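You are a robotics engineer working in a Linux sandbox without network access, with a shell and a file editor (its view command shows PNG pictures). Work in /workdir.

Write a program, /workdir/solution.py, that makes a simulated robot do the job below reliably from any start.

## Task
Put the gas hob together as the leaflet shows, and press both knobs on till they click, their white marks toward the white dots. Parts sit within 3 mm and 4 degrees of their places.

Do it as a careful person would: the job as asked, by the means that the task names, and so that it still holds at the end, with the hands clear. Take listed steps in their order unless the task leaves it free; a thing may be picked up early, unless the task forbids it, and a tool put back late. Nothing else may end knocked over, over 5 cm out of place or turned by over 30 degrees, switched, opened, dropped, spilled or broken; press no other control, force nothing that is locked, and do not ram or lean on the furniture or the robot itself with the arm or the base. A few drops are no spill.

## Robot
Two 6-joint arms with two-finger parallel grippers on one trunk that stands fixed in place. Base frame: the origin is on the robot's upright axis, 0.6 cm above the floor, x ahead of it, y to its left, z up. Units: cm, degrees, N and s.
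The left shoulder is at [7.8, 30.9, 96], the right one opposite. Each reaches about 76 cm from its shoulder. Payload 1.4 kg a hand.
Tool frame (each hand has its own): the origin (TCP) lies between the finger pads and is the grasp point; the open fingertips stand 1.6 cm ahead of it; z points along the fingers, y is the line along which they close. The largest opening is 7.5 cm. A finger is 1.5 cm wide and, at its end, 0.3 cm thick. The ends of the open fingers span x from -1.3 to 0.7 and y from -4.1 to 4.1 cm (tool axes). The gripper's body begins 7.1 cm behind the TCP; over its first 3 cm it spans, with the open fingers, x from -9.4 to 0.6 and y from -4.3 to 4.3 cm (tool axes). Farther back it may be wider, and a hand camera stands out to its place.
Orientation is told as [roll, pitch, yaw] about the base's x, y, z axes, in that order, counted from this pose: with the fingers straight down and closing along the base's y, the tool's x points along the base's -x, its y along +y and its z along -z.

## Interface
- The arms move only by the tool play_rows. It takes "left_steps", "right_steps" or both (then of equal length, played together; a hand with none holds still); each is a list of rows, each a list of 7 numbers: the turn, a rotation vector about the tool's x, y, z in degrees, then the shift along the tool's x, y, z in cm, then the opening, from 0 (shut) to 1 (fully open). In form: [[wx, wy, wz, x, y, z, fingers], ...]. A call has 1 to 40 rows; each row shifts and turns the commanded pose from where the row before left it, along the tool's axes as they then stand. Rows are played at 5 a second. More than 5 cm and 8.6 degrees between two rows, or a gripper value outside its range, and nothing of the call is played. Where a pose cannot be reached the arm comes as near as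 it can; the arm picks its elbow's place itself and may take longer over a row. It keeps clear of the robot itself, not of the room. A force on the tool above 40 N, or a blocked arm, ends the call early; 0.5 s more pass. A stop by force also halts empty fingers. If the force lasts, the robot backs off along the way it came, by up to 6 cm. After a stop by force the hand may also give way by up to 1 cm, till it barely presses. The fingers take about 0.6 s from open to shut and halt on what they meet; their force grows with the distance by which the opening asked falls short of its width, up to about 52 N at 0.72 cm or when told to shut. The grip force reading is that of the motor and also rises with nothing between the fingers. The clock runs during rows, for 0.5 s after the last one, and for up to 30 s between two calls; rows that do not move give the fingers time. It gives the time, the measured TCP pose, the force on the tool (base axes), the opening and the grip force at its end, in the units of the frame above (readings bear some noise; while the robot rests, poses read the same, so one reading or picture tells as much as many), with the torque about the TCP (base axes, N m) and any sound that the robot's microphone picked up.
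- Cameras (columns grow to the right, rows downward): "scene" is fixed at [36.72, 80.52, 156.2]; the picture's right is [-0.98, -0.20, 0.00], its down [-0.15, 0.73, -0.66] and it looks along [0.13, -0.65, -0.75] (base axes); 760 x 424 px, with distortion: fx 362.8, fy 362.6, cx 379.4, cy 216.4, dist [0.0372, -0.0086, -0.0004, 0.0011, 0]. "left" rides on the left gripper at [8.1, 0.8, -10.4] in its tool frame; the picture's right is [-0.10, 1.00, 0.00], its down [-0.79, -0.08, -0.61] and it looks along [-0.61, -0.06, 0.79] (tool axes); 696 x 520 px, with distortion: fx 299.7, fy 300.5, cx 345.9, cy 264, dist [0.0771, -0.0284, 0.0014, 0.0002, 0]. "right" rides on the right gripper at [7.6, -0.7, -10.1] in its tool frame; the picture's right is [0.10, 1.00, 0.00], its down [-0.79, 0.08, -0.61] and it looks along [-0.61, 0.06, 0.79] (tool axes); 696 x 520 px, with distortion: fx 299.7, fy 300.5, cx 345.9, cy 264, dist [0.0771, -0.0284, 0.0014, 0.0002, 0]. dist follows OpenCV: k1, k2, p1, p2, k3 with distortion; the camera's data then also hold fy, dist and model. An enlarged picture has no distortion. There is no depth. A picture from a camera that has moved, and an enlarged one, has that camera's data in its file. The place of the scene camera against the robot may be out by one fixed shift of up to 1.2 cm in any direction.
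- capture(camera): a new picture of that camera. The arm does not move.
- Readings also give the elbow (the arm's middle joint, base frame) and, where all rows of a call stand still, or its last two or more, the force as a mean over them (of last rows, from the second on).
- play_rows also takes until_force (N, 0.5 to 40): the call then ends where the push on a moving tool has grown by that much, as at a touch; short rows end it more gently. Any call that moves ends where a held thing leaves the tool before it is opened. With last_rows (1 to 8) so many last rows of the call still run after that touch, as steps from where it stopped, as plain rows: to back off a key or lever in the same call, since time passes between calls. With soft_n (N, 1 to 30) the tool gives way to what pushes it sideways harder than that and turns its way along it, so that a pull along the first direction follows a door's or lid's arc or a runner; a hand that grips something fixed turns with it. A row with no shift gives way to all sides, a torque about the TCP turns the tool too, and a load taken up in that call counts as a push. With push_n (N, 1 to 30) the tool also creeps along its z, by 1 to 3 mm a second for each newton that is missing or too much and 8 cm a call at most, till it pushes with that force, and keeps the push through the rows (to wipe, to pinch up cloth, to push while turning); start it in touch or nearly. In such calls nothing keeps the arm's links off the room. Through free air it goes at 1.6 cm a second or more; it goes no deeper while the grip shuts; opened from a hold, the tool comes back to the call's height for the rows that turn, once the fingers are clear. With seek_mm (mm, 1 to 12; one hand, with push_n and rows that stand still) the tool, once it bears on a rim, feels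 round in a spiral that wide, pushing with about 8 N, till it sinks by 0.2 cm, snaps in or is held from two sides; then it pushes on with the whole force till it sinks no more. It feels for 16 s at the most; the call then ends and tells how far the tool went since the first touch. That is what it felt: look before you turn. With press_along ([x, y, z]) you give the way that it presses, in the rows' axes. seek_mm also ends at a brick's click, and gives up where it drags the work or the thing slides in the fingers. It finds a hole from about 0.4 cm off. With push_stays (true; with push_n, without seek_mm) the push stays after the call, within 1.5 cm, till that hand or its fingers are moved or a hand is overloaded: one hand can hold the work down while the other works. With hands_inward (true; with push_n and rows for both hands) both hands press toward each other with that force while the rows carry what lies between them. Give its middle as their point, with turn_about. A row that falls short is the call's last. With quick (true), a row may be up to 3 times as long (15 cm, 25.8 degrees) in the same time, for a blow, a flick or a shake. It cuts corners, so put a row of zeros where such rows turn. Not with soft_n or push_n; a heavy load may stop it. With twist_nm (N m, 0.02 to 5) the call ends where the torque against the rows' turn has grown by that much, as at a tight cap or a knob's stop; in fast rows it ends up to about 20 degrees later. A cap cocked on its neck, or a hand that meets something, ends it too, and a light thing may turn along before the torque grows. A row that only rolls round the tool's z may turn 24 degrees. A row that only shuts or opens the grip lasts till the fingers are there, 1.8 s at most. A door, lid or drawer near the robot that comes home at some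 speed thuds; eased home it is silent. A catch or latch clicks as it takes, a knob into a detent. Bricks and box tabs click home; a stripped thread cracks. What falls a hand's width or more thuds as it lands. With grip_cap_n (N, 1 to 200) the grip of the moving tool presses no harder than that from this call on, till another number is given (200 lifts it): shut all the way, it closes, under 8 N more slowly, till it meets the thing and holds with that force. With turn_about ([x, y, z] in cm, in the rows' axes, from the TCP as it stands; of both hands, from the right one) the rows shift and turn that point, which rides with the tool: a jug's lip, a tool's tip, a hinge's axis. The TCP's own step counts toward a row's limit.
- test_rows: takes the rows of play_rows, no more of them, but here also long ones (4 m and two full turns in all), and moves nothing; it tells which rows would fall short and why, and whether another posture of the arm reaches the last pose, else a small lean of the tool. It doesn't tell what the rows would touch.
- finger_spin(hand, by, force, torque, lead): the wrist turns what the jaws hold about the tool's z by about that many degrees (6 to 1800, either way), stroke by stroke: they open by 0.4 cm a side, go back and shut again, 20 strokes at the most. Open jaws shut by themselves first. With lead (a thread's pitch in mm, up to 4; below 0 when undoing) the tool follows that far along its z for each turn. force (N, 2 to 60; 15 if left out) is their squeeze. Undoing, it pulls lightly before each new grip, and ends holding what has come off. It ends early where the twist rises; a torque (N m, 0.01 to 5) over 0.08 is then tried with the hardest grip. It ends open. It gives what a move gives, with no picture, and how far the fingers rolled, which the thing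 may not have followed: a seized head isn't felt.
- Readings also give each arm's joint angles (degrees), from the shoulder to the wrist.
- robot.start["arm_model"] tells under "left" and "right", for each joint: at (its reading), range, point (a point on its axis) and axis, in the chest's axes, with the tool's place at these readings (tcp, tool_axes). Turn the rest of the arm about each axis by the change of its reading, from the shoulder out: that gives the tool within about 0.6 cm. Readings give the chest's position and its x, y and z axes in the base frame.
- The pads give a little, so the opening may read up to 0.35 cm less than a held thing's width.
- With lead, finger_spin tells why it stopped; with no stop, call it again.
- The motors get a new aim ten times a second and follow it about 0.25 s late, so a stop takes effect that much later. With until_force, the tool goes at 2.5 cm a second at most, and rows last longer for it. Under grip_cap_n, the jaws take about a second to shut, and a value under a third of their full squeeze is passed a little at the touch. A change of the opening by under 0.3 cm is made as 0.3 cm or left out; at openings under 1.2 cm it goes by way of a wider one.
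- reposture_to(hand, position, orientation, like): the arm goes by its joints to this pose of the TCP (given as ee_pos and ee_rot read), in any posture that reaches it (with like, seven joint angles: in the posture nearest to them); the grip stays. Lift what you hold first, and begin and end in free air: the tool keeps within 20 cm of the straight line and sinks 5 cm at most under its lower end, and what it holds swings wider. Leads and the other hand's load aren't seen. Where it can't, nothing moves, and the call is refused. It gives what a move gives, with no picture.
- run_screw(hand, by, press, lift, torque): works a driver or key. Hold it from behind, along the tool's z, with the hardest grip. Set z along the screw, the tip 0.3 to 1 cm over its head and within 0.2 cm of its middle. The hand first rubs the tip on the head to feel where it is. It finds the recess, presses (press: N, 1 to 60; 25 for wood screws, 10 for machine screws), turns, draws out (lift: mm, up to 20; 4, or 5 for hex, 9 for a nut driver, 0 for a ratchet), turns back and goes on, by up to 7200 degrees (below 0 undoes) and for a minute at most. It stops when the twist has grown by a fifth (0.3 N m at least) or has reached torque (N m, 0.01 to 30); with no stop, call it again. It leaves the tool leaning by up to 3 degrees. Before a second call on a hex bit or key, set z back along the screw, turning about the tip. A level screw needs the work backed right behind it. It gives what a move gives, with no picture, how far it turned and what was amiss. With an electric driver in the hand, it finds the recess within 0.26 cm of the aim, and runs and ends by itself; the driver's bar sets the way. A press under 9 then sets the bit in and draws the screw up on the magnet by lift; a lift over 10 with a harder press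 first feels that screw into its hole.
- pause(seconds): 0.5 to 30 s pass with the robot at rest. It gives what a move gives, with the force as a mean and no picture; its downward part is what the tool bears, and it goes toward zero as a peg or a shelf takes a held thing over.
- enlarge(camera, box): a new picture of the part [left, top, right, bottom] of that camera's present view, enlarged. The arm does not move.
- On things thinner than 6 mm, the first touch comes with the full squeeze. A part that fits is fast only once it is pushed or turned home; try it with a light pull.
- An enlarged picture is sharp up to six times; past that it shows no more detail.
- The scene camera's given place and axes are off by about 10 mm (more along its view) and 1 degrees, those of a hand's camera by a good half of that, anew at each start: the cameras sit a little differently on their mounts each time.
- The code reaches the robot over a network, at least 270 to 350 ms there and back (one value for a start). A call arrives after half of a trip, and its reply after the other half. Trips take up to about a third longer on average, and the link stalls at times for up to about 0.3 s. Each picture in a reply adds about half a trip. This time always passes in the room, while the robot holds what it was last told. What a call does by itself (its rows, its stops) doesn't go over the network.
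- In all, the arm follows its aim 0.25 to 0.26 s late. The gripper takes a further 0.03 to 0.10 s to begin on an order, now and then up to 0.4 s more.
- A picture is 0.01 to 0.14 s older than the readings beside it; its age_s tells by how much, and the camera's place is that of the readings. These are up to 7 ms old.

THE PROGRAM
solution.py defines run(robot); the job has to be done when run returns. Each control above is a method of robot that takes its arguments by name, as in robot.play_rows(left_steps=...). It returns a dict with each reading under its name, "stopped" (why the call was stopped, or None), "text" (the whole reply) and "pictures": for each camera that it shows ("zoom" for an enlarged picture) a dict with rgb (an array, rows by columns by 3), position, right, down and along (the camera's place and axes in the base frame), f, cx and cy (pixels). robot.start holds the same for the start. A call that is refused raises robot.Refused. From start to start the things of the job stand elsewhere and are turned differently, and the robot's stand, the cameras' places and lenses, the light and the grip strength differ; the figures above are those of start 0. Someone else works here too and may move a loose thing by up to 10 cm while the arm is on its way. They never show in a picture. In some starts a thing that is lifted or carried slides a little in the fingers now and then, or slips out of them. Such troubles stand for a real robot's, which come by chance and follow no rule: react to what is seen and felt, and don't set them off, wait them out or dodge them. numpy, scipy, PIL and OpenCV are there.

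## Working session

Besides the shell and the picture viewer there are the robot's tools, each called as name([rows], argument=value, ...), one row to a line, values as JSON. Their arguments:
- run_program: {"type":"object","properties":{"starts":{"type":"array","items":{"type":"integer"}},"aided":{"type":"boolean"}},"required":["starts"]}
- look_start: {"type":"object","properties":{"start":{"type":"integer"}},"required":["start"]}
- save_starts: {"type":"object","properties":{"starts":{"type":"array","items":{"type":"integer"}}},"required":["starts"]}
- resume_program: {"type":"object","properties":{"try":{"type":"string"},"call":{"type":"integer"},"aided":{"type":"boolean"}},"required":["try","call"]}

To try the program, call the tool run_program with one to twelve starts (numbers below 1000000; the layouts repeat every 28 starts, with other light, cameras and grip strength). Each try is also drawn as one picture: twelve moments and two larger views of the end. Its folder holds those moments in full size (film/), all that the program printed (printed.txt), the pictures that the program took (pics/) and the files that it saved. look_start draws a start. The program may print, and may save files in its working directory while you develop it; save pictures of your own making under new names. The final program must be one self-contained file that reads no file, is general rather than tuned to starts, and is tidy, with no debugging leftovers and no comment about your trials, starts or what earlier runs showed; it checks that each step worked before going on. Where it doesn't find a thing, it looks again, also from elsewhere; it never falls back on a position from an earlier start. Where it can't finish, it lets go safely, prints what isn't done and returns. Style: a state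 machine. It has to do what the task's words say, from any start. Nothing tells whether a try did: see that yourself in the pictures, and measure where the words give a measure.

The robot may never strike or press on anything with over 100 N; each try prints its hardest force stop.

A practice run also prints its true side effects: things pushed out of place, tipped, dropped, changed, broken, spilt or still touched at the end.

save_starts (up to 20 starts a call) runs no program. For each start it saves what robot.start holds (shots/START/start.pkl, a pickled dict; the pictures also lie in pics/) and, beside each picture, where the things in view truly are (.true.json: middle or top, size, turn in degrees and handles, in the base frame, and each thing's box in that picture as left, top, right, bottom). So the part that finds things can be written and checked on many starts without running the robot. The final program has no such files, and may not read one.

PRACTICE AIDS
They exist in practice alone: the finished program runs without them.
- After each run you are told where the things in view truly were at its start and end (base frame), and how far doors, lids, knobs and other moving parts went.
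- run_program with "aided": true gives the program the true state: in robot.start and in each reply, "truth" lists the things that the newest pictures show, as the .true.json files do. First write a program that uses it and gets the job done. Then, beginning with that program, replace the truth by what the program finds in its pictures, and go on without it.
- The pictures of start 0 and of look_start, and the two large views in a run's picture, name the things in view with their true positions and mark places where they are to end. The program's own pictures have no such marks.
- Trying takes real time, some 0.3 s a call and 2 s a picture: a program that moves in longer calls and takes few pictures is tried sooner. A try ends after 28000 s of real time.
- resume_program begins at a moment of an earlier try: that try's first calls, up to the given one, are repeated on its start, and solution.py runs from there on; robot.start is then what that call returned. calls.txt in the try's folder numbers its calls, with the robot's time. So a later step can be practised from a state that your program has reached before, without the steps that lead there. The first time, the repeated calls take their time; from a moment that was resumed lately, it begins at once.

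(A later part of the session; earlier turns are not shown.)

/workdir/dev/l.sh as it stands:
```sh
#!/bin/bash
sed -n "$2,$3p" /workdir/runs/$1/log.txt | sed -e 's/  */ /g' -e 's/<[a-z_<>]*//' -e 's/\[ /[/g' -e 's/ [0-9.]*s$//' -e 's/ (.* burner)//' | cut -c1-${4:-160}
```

```bash
cd /workdir; dev/l.sh 022_start8 232 300 150; grep -n " tray " runs/022_start8/log.txt | sed -e 's/  */ /g' -e 's/<[a-z_<]*//' | cut -c1-100 | sed -n '7,22p'
```

```text
 fit#217 p25 hob sight sc 0.00 n 0 d [0. 0. -0. 0. -0. 0.]
 fit#218 p25 hob sight sc 0.00 n 0 d [0. 0. -0. 0. -0. 0.]
 fit#219 p25 tray refit sc 0.84 n 161 d [-0.06 -1.05 0.22 -0.18 -0.35 1.33]
 fit#220 p25 drip plate refit sc 0.37 n 449 d [0.1 0.78 -0. 1.03 -0.17 0.86]
 fit#221 p25 small burner base refit sc 0.34 n 266 d [-0.04 -0.02 -0. 0.41 -0.05 0.71]
 fit#222 p25 drip plate _seek sc 0.48 n 449 d [-0.14 -0.85 0. -0.14 -0.1 0.06]
 fit#223 p25 drip plate _seek sc 0.32 n 447 d [0.03 -0.36 0. -0.07 -0.02 -0.03]
 fit#224 p25 drip plate _seek sc 0.32 n 442 d [-0.26 0.04 0. 0.25 0.16 0.74]
 fit#225 p25 drip plate _seek sc 0.23 n 449 d [0.13 -0.08 -0. 0.15 0.07 0.04]
 fit#226 p25 small burner base _seek sc 0.50 n 426 d [-0.31 -0. 0. 0.22 0.11 -0.09]
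 fit#227 p25 small burner base _seek sc 0.18 n 449 d [0.03 0.52 -0. 0.32 -0.13 -0.08]
 fit#228 p25 small burner base _seek sc 0.24 n 449 d [-0.21 0.07 0. 0.18 0.03 0.17]
 fit#229 p25 small burner base _seek sc 0.40 n 325 d [0.06 -0.02 -0. 0.2 -0.25 1.07]
 keys {'left_mean force', 'right_mean force'}
 open 7.2 -> 7.2
 fit#230 p26 drip plate refit sc 0.44 n 447 d [0.27 -1.71 0. 0.49 0.1 0.49]
PICK: the drip plate is not under the hand
== recover right drip plate t145.3 real124
 open 7.5 -> 7.5
 call 52
== choose right drip plate t150.6 real126
== locate right drip plate t150.6 real126
 fit#231 p27 hob sight sc 0.82 n 27 d [-0.19 0. -0.03 -0.08 -0.15 -0.43]
 fit#232 p27 hob sight sc 0.82 n 27 d [-0.22 -0.01 -0.02 -0.08 -0.15 -0.42]
 fit#233 p27 tray refit sc 0.89 n 200 d [-0.08 1. -0.42 -0.07 -0.01 -1.1 ]
 fit#234 p27 drip plate refit sc 0.78 n 450 d [-0.22 0.08 0. 0.03 -0.21 0.01]
 fit#235 p27 small burner base refit sc 0.76 n 241 d [0.05 0.05 0. 0.07 -0.18 0.04]
 fit#236 p27 small flame ring refit sc 0.87 n 384 d [0.01 0.06 -0. 0.05 -0.15 0.03]
 fit#237 p28 drip plate refit sc 0.79 n 450 d [0.19 -0.07 -0. -0.02 0.03 0.04]
== plan right drip plate t154.3 real131
 grasp right 7.2 [22. -22. -60.] 17.1 False part [70.94 -24.69 74.45] 0.1
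== pick right drip plate t154.3 real133
 fit#238 p29 hob sight sc 0.00 n 0 d [0. 0. -0. 0. -0. 0.]
 fit#239 p29 hob sight sc 0.00 n 0 d [0. 0. -0. 0. -0. 0.]
 fit#240 p29 tray refit sc 0.93 n 151 d [0.29 0.16 0.24 0. 0.25 -0.18]
 fit#241 p29 drip plate refit sc 0.81 n 450 d [-0.08 0.29 -0. 0.03 0.04 -0.22]
 open 1.2 -> 1.24
 fit#242 p30 drip plate refit sc 0.80 n 450 d [-0.01 -0.09 0. 0.01 0.08 0.01]
 nudge 1 [0.05 -0.37 0.08 0.21 -0.15 -0.04] -> [0.31 -0.01 0.19 0.06 -0.07 -0.11] 0.6 F[-1.2 -0.2 0.5] t171.5
 fit#243 p31 drip plate refit sc 0.80 n 448 d [-0.02 -0.06 0. 0.01 0.01 0.03]
 nudge 2 [0.05 -0.45 -0.12 0.31 -0.07 -0.15] -> [0.84 0.33 -0.24 -0.05 -0.06 0.03] 0.5 F[0.2 0.6 3. ] t177.8
 fit#244 p32 drip plate refit sc 0.77 n 444 d [-0.01 0.05 -0. 0.05 0.08 -0.03]
 nudge 0 [0.83 0.38 -0.24 -0. 0.02 0.01] -> [0.83 0.38 -0.24 -0. 0.02 0.01] 0.6 F[0.2 0.6 3. ] t177.8
 shut {'grip_cap_n': 7} 0.22 7.4
 shut {'grip_cap_n': 200} 0.22 7.3
 fit#245 p33 drip plate refit_held sc 0.53 n 440 d [-2.47 4.26 4.66 -0.45 0.67 -0.1 ]
 fit#246 p33 drip plate refit_held sc 0.22 n 441 d [1.91 0.62 -3.34 0.06 -0.2 0.25]
 fit#247 p33 drip plate refit_held sc 0.24 n 447 d [-2.86 -2.24 2.64 -0.14 0.1 -0.03]
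 fit#248 p33 drip plate refit_held sc 0.25 n 437 d [-7.9 2.59 -3.68 0.26 -0.24 0.46]
 fit#249 p33 drip plate refit_held sc 0.23 n 448 d [0.65 -0.24 1.72 -0.06 0.02 -0.12]
 fit#250 p33 drip plate refit_held sc 0.19 n 414 d [0.88 -3.76 -4.02 0.04 -0.26 0.21]
 fit#251 p33 drip plate refit_held sc 0.19 n 447 d [4.5 3.19 1.8 -0.08 0.03 -0.12]
 fit#252 p33 drip plate refit_held sc 0.25 n 205 d [3.62 -1.09 -1.06 0.14 -0.05 0.29]
 fit#253 p33 drip plate refit_held sc 0.24 n 436 d [0.98 1.47 0.65 -0.15 -0.07 0.1 ]
 fit#254 p33 drip plate refit_held sc 0.20 n 442 d [2.65 2.78 0.61 -0.15 -0.07 0.06]
 fit#255 p33 drip plate refit_held sc 0.23 n 430 d [-1.11 1.2 -1.91 0.11 -0.1 0.05]
 fit#256 p33 drip plate refit_held sc 0.20 n 447 d [-0.77 3.43 1.76 -0. 0.09 -0.24]
 fit#257 p33 drip plate refit_held sc 0.24 n 410 d [-3.04 -3.64 -3.68 0.22 -0.3 0.7 ]
 fit#258 p33 drip plate refit_held sc 0.15 n 450 d [-1.49 3.31 -1.94 0.02 -0.08 -0.17]
 fit#259 p33 drip plate refit_held sc 0.20 n 349 d [-2.45 1.11 1.21 0.01 -0.01 0.01]
 fit#260 p33 drip plate refit_held sc 0.25 n 430 d [-4.38 3.75 -4.96 0.27 -0.17 0.37]
 fit#261 p33 drip plate refit_held sc 0.22 n 435 d [-1.95 5.29 0.8 -0.2 -0.04 -0.13]
 fit#262 p33 drip plate refit_held sc 0.25 n 428 d [-6.6 5.25 -0.91 0.18 -0.04 0.11]
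 fit#263 p33 drip plate refit_held sc 0.18 n 445 d [-4.55 9.86 -0.39 -0.15 0.01 -0.31]
 fit#264 p33 drip plate refit_held sc 0.26 n 413 d [-10.6 3.79 -5.1 0.11 -0.62 0.65]
 fit#265 p33 drip plate refit_held sc 0.14 n 450 d [-1.5 5.94 -0.49 -0.03 0.05 -0.15]
 fit#266 p33 drip plate refit_held sc 0.10 n 351 d [-1.27 -1.12 -0.56 0.07 -0.29 0.43]
== carry right drip plate t185.3 real169
 fit#267 p34 hob sight sc 0.78 n 294 d [0.16 0.17 -0.21 -0.2 0.16 -0.3 ]
217: fit#208 p22 tray _seek sc 0.96 n 284 d [ 0.08 -0.28 0.64 0.18 -0.11 -0.27] 0.1s
218: fit#209 p22 tray _seek sc 0.71 n 316 d [-0.34 -0.53 0.59 -0.14 0.45 0.71] 0.1s
224: fit#212 p23 tray refit sc 0.97 n 186 d [-0.39 0.38 0.1 -0.11 0.34 -0.48] 0.1s
234: fit#219 p25 tray refit sc 0.84 n 161 d [-0.06 -1.05 0.22 -0.18 -0.35 1.33] 0.1s
256: fit#233 p27 tray refit sc 0.89 n 200 d [-0.08 1. -0.42 -0.07 -0.01 -1.1 ] 0.1s
266: fit#240 p29 tray refit sc 0.93 n 151 d [ 0.29 0.16 0.24 0. 0.25 -0.18] 0.1s
321: fit#275 p40 tray refit sc 0.99 n 231 d [ 0.36 0.27 -0.32 -0.03 0.14 0.22] 0.1s
330: fit#281 p42 tray refit sc 0.98 n 155 d [ 0.06 -0.04 0.06 0.06 0.07 0.05] 0.1s
364: fit#295 p53 tray refit sc 0.97 n 177 d [-0.26 0.27 0.12 0.06 0.12 -0.09] 0.1s
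371: fit#299 p55 tray refit sc 0.98 n 163 d [-0.18 0.23 0.11 -0.05 -0.19 -0.03] 0.1s
404: fit#312 p66 tray refit sc 0.95 n 131 d [ 0.05 -0.04 -0.09 0.05 -0.09 0.01] 0.0s
412: fit#317 p68 tray refit sc 0.89 n 55 d [ 0.09 0.25 0.04 -0.08 0.17 -0.14] 0.0s
445: fit#330 p79 tray refit sc 0.98 n 187 d [ 0.21 -0.38 0.09 0.3 -0.03 -0.1 ] 0.1s
453: fit#335 p81 tray refit sc 0.97 n 171 d [-0.13 0.08 -0.1 -0.06 0.05 0.11] 0.1s
485: fit#348 p92 tray refit sc 0.99 n 207 d [-0.01 0.06 -0.29 -0.1 -0.04 0.08] 0.1s
492: fit#352 p94 tray refit sc 0.99 n 176 d [ 0.13 0.01 -0.09 0.09 0.01 0.09] 0.1s
```

```bash
cd /workdir && ls && wc -l src/*.py dev/*.py && cat src/1_base.py
```

```text
dev
pics
runs
shots
solution.py
src
start0
view
   181 src/1_base.py
   206 src/2_shapes.py
   185 src/3_vision.py
   299 src/4_arm.py
   255 src/5_world.py
   149 src/6_plan.py
   354 src/7_task.py
    41 dev/B.py
    25 dev/L.py
     8 dev/T.py
    11 dev/c1.py
    12 dev/c10.py
    42 dev/c11.py
    15 dev/c2.py
    12 dev/c3.py
     9 dev/c4.py
     9 dev/c5.py
    34 dev/c6.py
    28 dev/c7.py
    19 dev/c8.py
    10 dev/c9.py
   153 dev/cal.py
     7 dev/d1.py
    32 dev/d2.py
    16 dev/d3.py
     8 dev/d4.py
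    31 dev/d5.py
    12 dev/d6.py
    24 dev/d7.py
    29 dev/d8.py
    20 dev/d9.py
    21 dev/e1.py
    17 dev/e10.py
    18 dev/e11.py
    27 dev/e2.py
    30 dev/e3.py
    12 dev/e4.py
    15 dev/e5.py
    41 dev/e6.py
    19 dev/e7.py
     9 dev/e8.py
    16 dev/e9.py
     7 dev/ed.py
     6 dev/g1.py
    11 dev/g2.py
    42 dev/g3.py
    17 dev/g4.py
    19 dev/g5.py
     8 dev/g6.py
     8 dev/g7.py
     9 dev/g8.py
    15 dev/h1.py
    24 dev/h2.py
    20 dev/h3.py
    14 dev/h4.py
    10 dev/h5.py
    18 dev/h6.py
    12 dev/held.py
   100 dev/hook.py
    21 dev/k1.py
    49 dev/k2.py
    60 dev/k3.py
    82 dev/lib0.py
    12 dev/mont.py
    32 dev/p1.py
    13 dev/q.py
     5 dev/resume.py
    19 dev/survey.py
    18 dev/survey2.py
    17 dev/survey3.py
    11 dev/t1.py
    19 dev/t2.py
    16 dev/t3.py
    17 dev/t4.py
    17 dev/t5.py
     6 dev/v.py
  3215 total
"""Assemble a two-burner gas hob with a two-armed robot.

Everything is located by fitting edge models to the hand cameras' pictures.
The hob doubles as the calibration target that tells where each hand truly is.
Lengths are in cm, angles in degrees, forces in N; poses are 4x4 matrices.
"""
import itertools
from dataclasses import dataclass, replace
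from enum import Enum, auto

import cv2
import numpy as np
from scipy.spatial.transform import Rotation

UP = np.array([0.0, 0.0, 1.0])


# ---------------------------------------------------------------- geometry

def turn(vector):
    """Rotation matrix (or a stack of them) for a rotation vector."""
    return Rotation.from_rotvec(np.asarray(vector, float), degrees=True).as_matrix()


def turn_vector(matrix):
    return Rotation.from_matrix(matrix).as_rotvec(degrees=True)


def pose(position=(0, 0, 0), rotation=None):
    position = np.asarray(position, float)
    rotation = np.eye(3) if rotation is None else rotation
    result = np.zeros(np.broadcast_shapes(position.shape[:-1], rotation.shape[:-2]) + (4, 4))
    result[..., :3, :3], result[..., :3, 3], result[..., 3, 3] = rotation, position, 1
    return result


def level(position, yaw=0.0):
    return pose(position, turn(yaw * UP))


def inverse(frame):
    return np.linalg.inv(frame)


def apply(frame, points):
    return np.asarray(points, float) @ frame[:3, :3].T + frame[:3, 3]


def apply_each(frames, points):
    return points @ frames[:, :3, :3].swapaxes(1, 2) + frames[:, None, :3, 3]


def raised(frame, height):
    return pose(height * UP) @ frame


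def twisted(frame, twist, pivot):
    """The frame turned about the pivot by twist[:3] and shifted by twist[3:]."""
    rotation = turn(twist[:3])
    return pose(pivot + twist[3:] - rotation @ pivot, rotation) @ frame


def twist_between(start, end, pivot):
    step = end @ inverse(start)
    return np.r_[turn_vector(step[:3, :3]), apply(step, pivot) - pivot]


def yaw_of(frame):
    return np.degrees(np.arctan2(frame[1, 0] - frame[0, 1], frame[0, 0] + frame[1, 1]))


def tilt_of(frame):
    return np.degrees(np.arccos(np.clip(frame[2, 2], -1, 1)))


def wrapped(angle, period=360.0):
    return (angle + period / 2) % period - period / 2


def unit(vectors):
    return vectors / (np.linalg.norm(vectors, axis=-1, keepdims=True) + 1e-12)


def attitude(yaw, lean=0.0, roll=0.0):
    """Tool axes: fingers down, then rolled, leant ahead about the closing line, and yawed."""
    angles = np.stack(np.broadcast_arrays(roll, np.negative(lean), yaw), -1)
    return Rotation.from_euler("xyz", angles, degrees=True).as_matrix() @ np.diag([-1.0, 1.0, -1.0])


def spread(tilt, yaw, across, height):
    """Covariance of a twist, from its standard deviations."""
    return np.diag(np.square([tilt, tilt, yaw, across, across, height]) + 1e-10)


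class Tube:
    """An upright hollow cylinder; a negative inner radius makes it solid."""

    def __init__(self, inner, outer, bottom, top, middle=(0, 0)):
        self.inner, self.outer, self.bottom, self.top = inner, outer, bottom, top
        self.middle = np.array(middle, float)

    def distance(self, points):
        radius = np.linalg.norm(points[..., :2] - self.middle, axis=-1)
        beside = np.maximum(self.inner - radius, radius - self.outer)
        above = np.maximum(self.bottom - points[..., 2], points[..., 2] - self.top)
        return np.hypot(np.maximum(beside, 0), np.maximum(above, 0)) + np.minimum(np.maximum(beside, above), 0)

    def hides(self, points, eye, grow):
        ray = eye - points
        ends = (np.array([[self.bottom - grow], [self.top + grow]]) - points[:, 2]) / (ray[:, 2] + 1e-9)
        first, last = np.clip(np.sort(ends, axis=0), 0, 1)
        flat, way = points[:, :2] - self.middle, ray[:, :2]
        closest = np.clip(-(flat * way).sum(1) / ((way * way).sum(1) + 1e-9), first, last)
        radii = [np.linalg.norm(flat + t[:, None] * way, axis=1) for t in (first, last, closest)]
        return (last > first) & (radii[2] < self.outer + grow) & (np.maximum(*radii[:2]) > self.inner - grow)


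class Block:
    """A box between two corners."""

    def __init__(self, low, high):
        self.low, self.high = np.array(low, float), np.array(high, float)

    def distance(self, points):
        outside = np.maximum(self.low - points, points - self.high)
        return np.linalg.norm(np.maximum(outside, 0), axis=-1) + np.minimum(outside.max(-1), 0)

    def hides(self, points, eye, grow):
        ray = eye - points + 1e-9
        ends = np.sort([(self.low - grow - points) / ray, (self.high + grow - points) / ray], axis=0)
        return np.maximum(ends[0].max(1), 0) < np.minimum(ends[1].min(1), 1)


class Group:
    """Several solids, placed together by one pose."""

    def __init__(self, solids, frame):
        self.solids, self.into = solids, inverse(frame)

    def distance(self, points):
        local = apply(self.into, points)
        return np.min([solid.distance(local) for solid in self.solids], axis=0)

    def hides(self, points, eye, grow):
        local, eye = apply(self.into, points), apply(self.into, eye)
        hidden = np.zeros(len(points), bool)
        for solid in self.solids:
            hidden |= solid.hides(local, eye, grow)
        return hidden


def circle(radius, height, middle=(0, 0)):
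    """Edge samples: rows of a point and the step to the next one."""
    count = int(np.clip(radius * 60, 24, 240))
    angle = np.arange(count) * 2 * np.pi / count
    cos, sin, step = np.cos(angle), np.sin(angle), 2 * np.pi * radius / count
    return np.c_[middle[0] + radius * cos, middle[1] + radius * sin, np.full(count, height),
                 -step * sin, step * cos, np.zeros(count)]


def lines(corners, closed=False, step=0.1):
    """Edge samples along a chain of straight lines."""
    corners = np.array(corners, float)
    samples = []
    for start, end in zip(corners, np.roll(corners, -1, 0) if closed else corners[1:]):
        count = max(1, int(np.linalg.norm(end - start) / step))
        stride = (end - start) / count
        samples.append(np.c_[start + np.outer(np.arange(count) + 0.5, stride), np.tile(stride, (count, 1))])
    return np.vstack(samples)


def rectangle(x_from, x_to, half_width, height, step=0.1):
    return lines([(x_from, -half_width, height), (x_to, -half_width, height),
                  (x_to, half_width, height), (x_from, half_width, height)], True, step)


def placed(edges, frame, weight=1.0):
    """The edges moved to a pose; the weight tells how much they count in a fit."""
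    return np.c_[apply(frame, edges[:, :3]), weight * edges[:, 3:] @ frame[:3, :3].T]
```

```bash
cd /workdir && cat src/2_shapes.py src/4_arm.py
```

```text
# ---------------------------------------------------------------- the hob and its parts

@dataclass
class Grip:
    """A way to hold a part: the fingers close on a point at some radius from its axis."""

    radius: float
    width: float
    lowest: float  # how far down the fingertips go
    cost: float = 0.0
    radial: bool = True  # whether the fingers close along the radius or across it
    bearings: tuple = tuple(range(0, 360, 15))
    rolls: tuple = ()  # rolled fingers pinch a wall corner to corner, which reaches farther
    slant: float = 0.0  # of the wall
    gap: float = 0.8  # room between each open finger and the part


@dataclass
class Finish:
    """How a patch of a part's surface looks."""

    patch: np.ndarray
    brass: bool = False
    plain: bool = False
    darker: np.ndarray = None  # another patch, darker by at least the contrast
    contrast: float = 1.0


@dataclass(eq=False)
class Shape:
    """Edges to recognise a thing by, the solids that it fills, and how to handle it."""

    name: str
    edges: np.ndarray
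    solids: list
    cue: np.ndarray = None  # level edges that a search looks for
    finish: Finish = None
    grips: tuple = ()
    weight: float = 0.0
    period: float = 0.0  # the turn after which it looks the same; 0 if it is round
    enough: float = 0.45  # the share of its edges that a picture has to bear out
    rounded: int = 0  # so many of its first edge samples show only against the background
    clicks: bool = False

    @property
    def radius(self):
        return np.linalg.norm(self.edges[:, :2], axis=1).max()

    @property
    def hull(self):
        """Points that outline it, down to its foot."""
        points = self.edges[::len(self.edges) // 150 + 1, :3]
        return np.vstack([points, points[::4] * [1, 1, 0]])


HOB_HEIGHT = 6.2
HOB_CORNER = np.array([13.5, 22.0])
TRAY_FLOOR = 0.4
SEATS = {"large": (3.2, 11.0), "small": (3.2, -11.0)}
STEMS = {"large": (-9.8, 4.5), "small": (-9.8, -4.5)}
SPARE_SPOTS = [(-8.8, 16, 0), (-8.8, -16, 0)]  # bare corners of the top
BURNER_RADIUS = {"large": 3.7, "small": 2.9}


def circles(profile, middle=(0, 0)):
    return np.vstack([circle(radius, height, middle) for radius, height in profile])


def chamfered(inner, outer, bottom, top, chamfer, middle=(0, 0)):
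    """Edges and solids of a tube whose top edges are chamfered."""
    profile = [(outer, bottom), (outer, top - chamfer), (outer - chamfer, top),
               (inner + chamfer, top), (inner, top - chamfer)]
    return [circles(profile, middle)], [Tube(inner, outer, bottom, top - chamfer, middle),
                                        Tube(inner + chamfer, outer - chamfer, bottom, top, middle)]


def hob_shape():
    """The origin is the middle of the top; x points from the knobs to the burners."""
    edges = [rectangle(-13.4, 13.4, 21.9, -0.02, 0.2), rectangle(-13.5, 13.5, 22, -0.27, 0.2)]
    solids = [Block((*-HOB_CORNER, -HOB_HEIGHT), (*HOB_CORNER, 0))]
    for seat, stem in zip(SEATS.values(), STEMS.values()):
        seat_edges, seat_solids = chamfered(1.51, 2.4, 0, 1.6, 0.2, seat)
        edges += seat_edges + [circle(0.27, 0.13, seat), circles([(0.18, 1.28), (0.3, 0)], stem),
                               placed(circle(0.45, 0, stem), pose((2.8, 0, 0)), weight=4)]
        solids += seat_solids + [Tube(-1, 0.3, 0, 1.2, stem)]
    return Shape("hob", np.vstack(edges), solids, enough=0.58, rounded=len(edges[0]))


def plate_shape():
    edges = circles([(7.4, 0.88), (7.25, 0.97), (6.9, 0.2), (2.8, 0.12), (2.8, 1.2), (2.52, 1.2), (2.52, 0.08)])
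    solids = [Tube(2.52, 2.8, 0, 1.2), Tube(2.52, 7.0, 0, 0.15), Tube(7.1, 7.4, 0.1, 0.88)]
    grips = (Grip(0, 5.6, 0.35), Grip(7.2, 0.2, 0.4, cost=9, slant=22, gap=0.5))
    return Shape("drip plate", edges, solids, circles([(7.35, 1.0), (2.65, 1.0)]), Finish(circle(5, 0.2)), grips,
                 weight=1.0)


def base_shape(size):
    outer = BURNER_RADIUS[size]
    edges, solids = chamfered(outer - 0.51, outer, 1.59, 2.5, 0.1)
    edges += [circles([(outer - 0.51, 1.6), (1.1, 1.62)])]
    solids += [Tube(-1, outer - 0.5, 1.3, 1.6), Tube(-1, 1.4, 0, 1.5)]
    finish = Finish(circle(outer - 0.25, 2.5), darker=circle(0.5, 1.6), contrast=2.0)
    grips = (Grip(0, 2 * outer, 1.2), Grip(outer - 0.25, 0.5, 1.75, cost=3, rolls=(32, 38, 44, 50), gap=0.65))
    return Shape(f"{size} burner base", np.vstack(edges), solids, circles([(outer, 2.45), (outer - 0.45, 2.45)]),
                 finish, grips, weight=0.8)


def ring_shape(size):
    outer = BURNER_RADIUS[size]
    edges, solids = chamfered(outer - 1.6, outer, 0.6, 1.7, 0.12)
    edges += [circle(outer - 1.6, 0.01)]
    solids += [Tube(outer - 1.6, outer - 0.6, 0, 0.8)]
    grips = (Grip(0, 2 * outer, 0.65), Grip(outer - 0.8, 1.6, 0.65, cost=3))
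    return Shape(f"{size} flame ring", np.vstack(edges), solids, circles([(outer, 1.65), (outer - 1.55, 1.65)]),
                 Finish(circle(outer - 0.8, 1.7), brass=True), grips, weight=1.0)


def cap_shape(size):
    outer = BURNER_RADIUS[size] - 0.75
    solids = [Tube(-1, outer, 0.67, 1.19), Tube(-1, outer - 0.95, 0, 1.4)]
    return Shape(f"{size} burner cap", circles([(outer, 0.67), (outer, 1.19)]), solids, circle(outer, 1.1),
                 Finish(circle(0.7 * outer, 1.3), plain=True), (Grip(0, 2 * outer, 0.62),), weight=0.8)


def support_shape():
    edges = [circles([(7.57, 0.02), (7.57, 0.8), (8.3, 0.8), (8.3, 0.02)])]
    solids = [Tube(7.57, 8.3, 0, 0.8)]
    side = [(8.27, 0.8), (8.27, 6), (3.02, 6), (3.02, 5.19), (7.64, 5.19), (7.64, 0.8)]
    prong = np.vstack([lines([(x, y, z) for x, z in side]) for y in (-0.27, 0.27)]
                      + [lines([(x, -0.27, z), (x, 0.27, z)]) for x, z in side[1:4]])
    bars = [Block((7.64, -0.27, 0), (8.27, 0.27, 6)), Block((3.02, -0.27, 5.19), (8.27, 0.27, 6))]
    diagonals = (45, 135, 225, 315)
    for frame in (level((0, 0, 0), yaw) for yaw in diagonals):
        edges.append(placed(prong, frame))
        solids.append(Group(bars, frame))
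    return Shape("pan support", np.vstack(edges), solids, circles([(7.57, 0.7), (8.3, 0.7)]), None,
                 (Grip(4.7, 0.55, 4.4, radial=False, bearings=diagonals),), weight=2.5, period=90, enough=0.5)


def knob_shape():
    """Its x points along the white mark."""
    edges = [circles([(1.9, 0), (1.9, 0.59)]), rectangle(0.2, 1.69, 0.23, 2.43, 0.04),
             rectangle(-1.72, 1.74, 0.58, 2.3, 0.04), rectangle(-1.75, 1.75, 0.58, 0.59, 0.04)]
    edges += [lines([(x, y, 0.6), (x, y, 2.3)], step=0.04) for x in (-1.72, 1.72) for y in (-0.57, 0.57)]
    solids = [Tube(-1, 1.9, 0, 0.59), Block((-1.72, -0.58, 0.5), (1.72, 0.58, 2.32))]
    mark, tail = (lines([(0.6 * way, 0, 2.38), (1.4 * way, 0, 2.38)]) for way in (1, -1))
    return Shape("knob", np.vstack(edges), solids, circle(1.9, 0.45), Finish(mark, darker=tail, contrast=1.1),
                 (Grip(0, 1.2, 0.75, radial=False, bearings=(0,)),), weight=0.2, period=360, clicks=True)


def tray_shape():
    rim = rectangle(-19.45, 19.45, 13.95, 1.2, 0.2)
    rim = rim[(np.abs(rim[:, 0]) < 18.3) | (np.abs(rim[:, 1]) < 12.8)]
    walls = [Block((19.1, -14, 0), (19.45, 14, 1.22)), Block((-19.5, 13.6, 0), (19.5, 13.95, 1.22))]
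    solids = [Block((-19.4, -13.9, 0), (19.4, 13.9, TRAY_FLOOR)), Group(walls, level((0, 0, 0), 180))] + walls
    return Shape("tray", rim, solids, rim, period=180, enough=0.6)


def leaflet_shape():
    """A tent card; the origin is the middle of its front foot."""
    face = lines([(0, -21, 0.1), (0, 21, 0.1), (9.65, 21, 26.5), (9.65, -21, 26.5)], True, 0.2)
    card = Group([Block((0.1, -21, -3), (12, 21, 28))], pose(rotation=turn((0, 20, 0))))
    return Shape("leaflet", face, [card], enough=0.55)


def assembly_shape(parts):
    """The hob with the parts that sit on it, each given as its shape and its pose on the hob."""
    bare = hob_shape()
    edges = [bare.edges] + [placed(shape.edges, frame, weight=0.3) for shape, frame in parts]
    solids = bare.solids + [Group(shape.solids, frame) for shape, frame in parts]
    return replace(bare, edges=np.vstack(edges), solids=solids, enough=0.5)


@dataclass(eq=False)
class Step:
    """One part to fit."""

    burner: str
    shape: Shape
    home: np.ndarray  # its place on the hob
    depth: float  # how far it slides into or over what holds it
    holder: "Step" = None  # the step whose part centres it, if the hob does not
    rest: float = 0.05  # how far above its place the hand stops lowering it
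    seated: np.ndarray = None  # its pose on the hob, once it has been seen to sit there
    tries: int = 0

    @property
    def name(self):
        return f"{self.shape.name} ({self.burner} burner)"


def leaflet_steps():
    """The leaflet's order: drip plates, burner bases, flame rings, caps, pan supports, knobs."""
    plate, support, knob = plate_shape(), support_shape(), knob_shape()
    burners = []
    for size, seat in SEATS.items():
        drip = Step(size, plate, np.r_[seat, 0.0], 1.6)
        base = Step(size, base_shape(size), np.r_[seat, 0.3], 1.3)
        ring = Step(size, ring_shape(size), np.r_[seat, 2.2], 0.6, base)
        burners.append([drip, base, ring, Step(size, cap_shape(size), np.r_[seat, 3.2], 0.7, ring, rest=0.25),
                        Step(size, support, np.r_[seat, 0.0], 1.0, drip),
                        Step(size, knob, np.r_[STEMS[size], 0.1], 1.2, rest=0.5)])
    # Each pair begins on the side on which the last one ended, which spares a change of arms.
    return [step for index, pair in enumerate(zip(*burners)) for step in (pair if index % 2 else pair[::-1])]


# ---------------------------------------------------------------- arms

class Trouble(Exception):
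    """A step did not work out."""


FULL_OPENING = 7.5
HARDEST_PUSH = 31.0
FINGERTIP = np.array([0.05, 0.0, 1.6])
PINCH_POINT = np.array([0.0, 0.0, 1.15])
FINGER_SECTIONS = [(1.6, -0.45, 0.25), (-0.6, -2.7, 0.62), (-4.7, -7.4, 2.15), (-6.6, -9.0, 2.9)]  # z, back, thickness


def finger_outline(opening):
    """The fingers' silhouette, as the hand's own camera sees it, in the tool frame."""
    front = [(0.62, 0.29, 1.4), (0.63, 0.43, 0.6), (0.65, 0.62, -0.6), (0.67, 1.04, -2.0), (0.7, 2.1, -4.6)]
    back = [(0.55, 0.15, 1.57), (0.55, 0, 1.57), (-0.45, 0, 1.59), (-1.93, 0.03, 0.17), (-4.06, 0.2, -1.96)]
    chains = [(np.array(chain) + [0, opening / 2, 0]) * [1, side, 1] for chain in (front, back) for side in (1, -1)]
    return Shape("fingers", np.vstack([lines(chain, step=0.05) for chain in chains]), [])


def gripper_pieces(opening):
    """Corner points of the convex pieces of the gripper, in the tool frame."""
    pieces = [np.array(list(itertools.product((-9.4, 0.3), (-4.5, 4.5), (-6.0, -9.5))))]
    for side, sections in itertools.product((1, -1), zip(FINGER_SECTIONS, FINGER_SECTIONS[1:])):
        pieces.append(np.array([(x, side * (opening / 2 + y), z) for z, back, thickness in sections
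                                for x in (back, 0.68) for y in (0, thickness)]))
    return pieces


class Arm:
    """One arm: its kinematics with their errors, its camera, and motion that allows for joint friction."""

    JOINTS = [0, 1, 3, 4, 5, 6]
    EASY_POSTURE = np.array([0, 35, 80, 50, 90, 0])
    LIMIT_MARGIN = np.array([[8, -8], [8, -8], [26, -8], [6, -6], [8, -8], [6, -6]])
    STIFFNESS = np.array([80.0, 80.0, 80.0, 10.0, 10.0, 10.0])  # N m per radian
    FRICTION = np.array([0.65, 1.35, 0.8, 0.6, 0.75, 0.75])  # degrees of command that move nothing
    PULSE_GAIN = np.array([0.8, 0.8, 0.7, 0.6, 0.58, 0.67])
    PULSE_SCATTER = np.array([0.09, 0.14, 0.22, 0.13, 0.07, 0.08])
    ERROR_SPREAD = np.r_[0.7, 1, 1, 3, 3, 2,  # the joints' zeros
                         0.6, 0.6, 1,  # sag of the three joints that bear weight
                         0.8, 0.8, 0.25, 1, 1, 1,  # twist of the arm's foot
                         0.4, 0.4, 0.4, 0.2, 0.2, 0.3,  # lasting twist of the tool
                         [0.25] * 12,  # drift of the tool's place with each of the first four joints
                         0.3, 0.3, 0.25, 0.22, 0.22, 0.22]  # twist of the tool in the present posture

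    def __init__(self, robot, side):
        self.robot, self.side, self.sign = robot, side, 1 if side == "left" else -1
        start, model = robot.start, robot.start["arm_model"][side]
        chest = pose(start["chest position"], Rotation.from_matrix(np.array(start["chest axes"]).T).as_matrix())
        self.zero = np.array(model["at"])[self.JOINTS]
        self.limits = np.array(model["range"])[self.JOINTS] + self.LIMIT_MARGIN
        self.pivots = apply(chest, np.array(model["point"])[self.JOINTS])
        self.axes = unit(np.array(model["axis"])[self.JOINTS]) @ chest[:3, :3].T
        self.flange = chest @ pose(model["tcp"], Rotation.from_matrix(np.array(model["tool_axes"]).T).as_matrix())
        self.errors = np.zeros(len(self.ERROR_SPREAD))
        self.load = 0.0
        self.grip = 1.0
        self.heard = ""
        self.breakaway = np.array([self.FRICTION, self.FRICTION])
        self._read(start)
        self.mount = inverse(self.chain(self.joints)[0]) @ Picture(start["pictures"][side]).camera
        self.regain_command()

    # kinematics

    def chain(self, joints):
        """The tool's pose by the motors' readings, and each joint's pivot and axis."""
        angles = np.asarray(joints, float) - self.zero
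        rotations = turn((angles[..., None] * self.axes).reshape(-1, 3)).reshape(angles.shape + (3, 3))
        links = pose(self.pivots - (rotations @ self.pivots[..., None])[..., 0], rotations)
        for index in range(1, 6):
            links[..., index, :, :] = links[..., index - 1, :, :] @ links[..., index, :, :]
        pivots = (links[..., :3, :3] @ self.pivots[..., None])[..., 0] + links[..., :3, 3]
        return links[..., 5, :, :] @ self.flange, pivots, (links[..., :3, :3] @ self.axes[..., None])[..., 0]

    def true_chain(self, joints, errors=None):
        errors = self.errors if errors is None else errors
        slopes = np.sin(np.radians(np.cumsum(joints[..., 1:4], -1) - [0, 14, 0]))
        bent = joints + errors[:6]
        bent[..., 1:4] += slopes @ np.array([[1, 0, 0], [0.7, 1, 0], [0.2, 0.3, 1]]) * errors[6:9]
        tool, pivots, axes = self.chain(bent)
        foot = twisted(np.eye(4), errors[9:15], self.pivots[0])
        drift = pose((joints[..., :4] - self.EASY_POSTURE[:4]) / 30 @ errors[21:33].reshape(4, 3))
        tool = drift @ foot @ tool @ twisted(np.eye(4), errors[15:21] + errors[33:], FINGERTIP)
        return tool, apply(foot, pivots), axes

    @property
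    def tool(self):
        """Where the tool truly is."""
        return self.true_chain(self.joints)[0]

    @staticmethod
    def jacobian(pivots, axes, point):
        """The twist about a point for one degree of each joint, as columns."""
        return np.concatenate([axes, np.radians(np.cross(axes, point[..., None, :] - pivots))], -1).swapaxes(-1, -2)

    def bearing(self, point):
        away = np.asarray(point)[..., :2] - self.pivots[0, :2]
        return np.degrees(np.arctan2(away[..., 1], away[..., 0]))

    def solve(self, goals, seed=None):
        """Joint angles for true tool poses, and by how much each falls short; position comes first."""
        if seed is None:
            heading = self.bearing(goals[..., :3, 3])
            yaw = np.degrees(np.arctan2(-goals[..., 0, 1], goals[..., 1, 1]))
            seed = np.zeros(goals.shape[:-2] + (6,)) + self.EASY_POSTURE
            seed[..., 0] = heading * np.sign(self.axes[0, 2])
            seed[..., 5] = -wrapped(yaw - heading) * np.sign(self.axes[5] @ self.flange[:3, 2])
        joints = np.clip(seed, *self.limits.T)
        weights = np.array([0.1, 0.1, 0.1, 1, 1, 1])
        for _ in range(14):
            tool, pivots, axes = self.true_chain(joints)
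            rotation = goals[..., :3, :3] @ tool[..., :3, :3].swapaxes(-1, -2)
            miss = np.concatenate([turn_vector(rotation), goals[..., :3, 3] - tool[..., :3, 3]], -1) * weights
            columns = (self.jacobian(pivots, axes, tool[..., :3, 3]) * weights[:, None]).swapaxes(-1, -2)
            for _ in range(2):
                step = np.linalg.solve(columns @ columns.swapaxes(-1, -2) + 1e-4 * np.eye(6), columns @ miss[..., None])
                step = step[..., 0]
                stuck = np.where(step > 0, joints >= self.limits[:, 1], joints <= self.limits[:, 0])
                columns = columns * ~stuck[..., None]
            joints = np.clip(joints + step / np.maximum(np.abs(step).max(-1, keepdims=True) / 25, 1), *self.limits.T)
        return joints, np.linalg.norm(miss, axis=-1)

    def offset_for(self, joints, force):
        """How far the command has to lead the joints for the tool to exert a force."""
        tool, pivots, axes = self.chain(joints)
        torque = np.cross(axes, tool[..., None, :3, 3] - pivots) @ force / 100
        return np.degrees(torque / self.STIFFNESS)

    # talking to the robot

    def _read(self, reply):
        """Take the joint angles from a reply, sharpened by its finer reading of the tool's pose."""
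        joints = np.array(reply[f"{self.side}_joint angles"], float)[self.JOINTS]
        roll, pitch, yaw = reply[f"{self.side}_ee_rot"]
        self.reading = pose(reply[f"{self.side}_ee_pos"], attitude(yaw, -pitch, roll))
        tool, pivots, axes = self.chain(joints)
        weights = np.array([1, 1, 1, 4, 4, 4])
        jacobian = self.jacobian(pivots, axes, tool[:3, 3]) * weights[:, None]
        miss = twist_between(tool, self.reading, tool[:3, 3]) * weights
        self.joints = joints + np.linalg.solve(jacobian.T @ jacobian + np.eye(6), jacobian.T @ miss)
        self.opening = float(reply[f"{self.side}_gripper_width"])
        self.force = np.array(reply[f"{self.side}_contact_force"], float)
        self.heard += str(reply.get("heard") or "")
        self.reply = reply

    @property
    def clicked(self):
        return "snap" in self.heard or "click" in self.heard

    def _rows(self, aims):
        rows, now = [], self.aim
        for goal in aims:
            rotation, shift = turn_vector(now[:3, :3].T @ goal[:3, :3]), goal[:3, 3] - now[:3, 3]
            count = int(max(np.linalg.norm(rotation) / 8.4, np.linalg.norm(shift) / 4.8)) + 1
            for index in range(count):
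                axes = now[:3, :3] @ turn(rotation * index / count)
                rows.append(np.r_[rotation / count, shift @ axes / count, self.grip].tolist())
            now = goal
        return rows

    def send(self, commands, **options):
        """Play commanded joint angles, one set a row."""
        aims = self.chain(np.array(commands))[0]
        aims[:, :3, 3] += (self.reading - self.chain(self.joints)[0])[:3, 3]
        rows = self._rows(aims)
        for first in range(0, len(rows), 40):
            self._read(self.robot.play_rows(**{f"{self.side}_steps": rows[first:first + 40]}, **options))
            if self.reply["stopped"] or "out of reach" in self.reply["text"]:
                reason = self.reply["stopped"] or "out of reach"
                self.regain_command()
                raise Trouble(f"the {self.side} arm stopped: {reason}")
        self.command, self.aim = np.array(commands[-1]), aims[-1]

    def regain_command(self):
        """At first and after an early stop the commanded pose is unknown: set it to where the arm stands."""
        self.command, self.aim = self.joints, self.reading
        try:
            self._read(self.robot.reposture_to(hand=self.side, position=self.reply[f"{self.side}_ee_pos"],
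                                               orientation=self.reply[f"{self.side}_ee_rot"],
                                               like=self.reply[f"{self.side}_joint angles"]))
        except self.robot.Refused:
            pass

    def look(self, around=None):
        """A picture from the hand's camera; enlarged to the given points if there are any."""
        if around is None:
            shot = self.robot.capture(camera=self.side)["pictures"][self.side]
        else:
            shot = self.robot.enlarge(camera=self.side, box=self._box(around))["pictures"]["zoom"]
        picture = Picture(shot)
        picture.camera = self.tool @ self.mount
        return picture

    def view(self, around=None):
        """As look, with the gripper blanked out."""
        picture = self.look(around)
        for piece in gripper_pieces(self.opening):
            picture.blank(apply(self.tool, piece))
        return picture

    def _box(self, points):
        lens = self.robot.start["pictures"][self.side]
        size = np.array(np.shape(lens["rgb"])[1::-1])
        local = apply(inverse(self.tool @ self.mount), points)
        pixels = np.clip(local[:, :2] / np.maximum(local[:, 2:], 1) * lens["f"] + [lens["cx"], lens["cy"]], 0, size)
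        half = size * np.clip(((np.ptp(pixels, axis=0) + 40) / size).max(), 0.33, 0.9) / 2
        middle = np.clip((pixels.min(0) + pixels.max(0)) / 2, half, size - half)
        return [int(value) for value in np.r_[middle - half, middle + half]]

    # motion

    def held_up(self, joints):
        return joints + self.offset_for(joints, self.load * UP)

    def pushing(self, joints, force):
        offsets = self.offset_for(joints, -force * UP)
        return joints + offsets + np.clip(offsets, -self.FRICTION, self.FRICTION)

    def set_opening(self, opening):
        self.grip = float(np.clip(opening / FULL_OPENING, 0, 1))
        self.send([self.command] * 3)

    def shut(self):
        """Close gently, so that nothing is flicked away, and squeeze only once the fingers touch."""
        self.grip = 0.0
        self.send([self.command] * 7, grip_cap_n=7)
        self.send([self.command] * 2, grip_cap_n=200)

    def line(self, start, end):
        """Closely spaced joint angles that take the tool straight from one posture to another."""
        places = self.true_chain(np.array([start, end]))[0][:, :3, 3]
        count = int(max(np.linalg.norm(places[1] - places[0]), np.abs(end - start).max() / 3)) + 2
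        between = np.linspace(start, end, count)
        tools = self.true_chain(between)[0]
        tools[:, :3, 3] = np.linspace(*places, count)
        return np.vstack([start, self.solve(tools[1:], between[1:])[0]])

    def follow(self, legs, speed=14.0):
        """Glide along each leg, the command leading each joint by its friction, and come to rest."""
        lead, commands = np.zeros(6), []
        for path in legs:
            strides = np.linalg.norm(np.diff(self.chain(path)[0][:, :3, 3], axis=0), axis=1)
            run = np.r_[0, np.cumsum(np.maximum(strides, np.abs(np.diff(path, axis=0)).max(1) / 2) + 1e-6)]
            share = (1 - np.cos(np.linspace(0, np.pi, int(run[-1] / speed * 6) + 4))) / 2
            rows = np.column_stack([np.interp(share * run[-1], run, angles) for angles in path.T])
            for step, row in zip(np.diff(rows, axis=0), self.held_up(rows[1:])):
                lead = np.clip(lead + 4 * step, -self.FRICTION, self.FRICTION)
                commands.append(row + lead)
        self.send(commands + [commands[-1], commands[-1], commands[-1] - lead])

    def move(self, goal, speed=14.0):
        self.follow([self.line(self.joints, self.solve(goal)[0])], speed)

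    def push_down(self, joints, forces):
        """Press straight down from a posture, with each of the forces in turn."""
        self.send([self.pushing(joints, force) for force in forces])

    def nudge(self, goal, point, tolerance, tries=8):
        """Step the joints with short pulses till a point of the tool is at its goal.

        The tolerance is (tilt, yaw, across, height); returns the miss in tolerances.
        """
        scale = 1 / np.sqrt(np.diag(spread(*tolerance)))
        least = np.inf
        for attempt in range(tries + 1):
            pivot = apply(self.tool, point)
            miss = twist_between(self.tool, goal, pivot) * scale
            worst = max(np.hypot(*miss[:2]), abs(miss[2]), np.hypot(*miss[3:5]), abs(miss[5]))
            least = min(least, worst)
            if worst <= 1 or worst > least + 8 or attempt == tries:
                return worst
            jacobian = self.jacobian(*self.true_chain(self.joints)[1:], pivot) * scale[:, None]
            self._pulse(self._fewest_joints(jacobian, miss))

    def _fewest_joints(self, jacobian, miss):
        """The joint steps that promise the smallest miss, given that every pulse scatters."""
        chosen = np.array(list(itertools.product((0.0, 1.0), repeat=6)))[1:]
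        rows = jacobian.T * chosen[..., None]
        effect = (jacobian ** 2).sum(0)
        steps = np.linalg.solve(rows @ rows.swapaxes(1, 2) + np.diag(0.01 * effect + 1e-6), rows @ miss[:, None])[..., 0]
        steps = np.clip(steps, *(self.limits + [-1.5, 1.5] - self.joints[:, None]).T) * chosen
        cost = ((miss - steps @ jacobian.T) ** 2).sum(1) + (chosen * self.PULSE_SCATTER ** 2 + 0.01 * steps ** 2) @ effect
        best = steps[cost.argmin()]
        return best / max(1.0, np.abs(best).max() / 2.5)

    def _pulse(self, steps):
        before, sense = self.joints, np.sign(steps)
        slot = ((steps > 0).astype(int), np.arange(6))
        rest = self.held_up(before) + (self.breakaway[1] - self.breakaway[0]) / 2
        kick = rest + sense * self.breakaway.mean(0) + steps / self.PULSE_GAIN
        self.send(np.clip([kick, kick, rest + steps], *(self.limits + [-3.5, 3.5]).T))
        lacking = sense * (before + steps - self.joints) / self.PULSE_GAIN
        self.breakaway[slot] = np.clip(self.breakaway[slot] + np.clip(0.6 * lacking, -0.4, 0.4),
                                       self.FRICTION - 0.9, self.FRICTION + 1.2)
```

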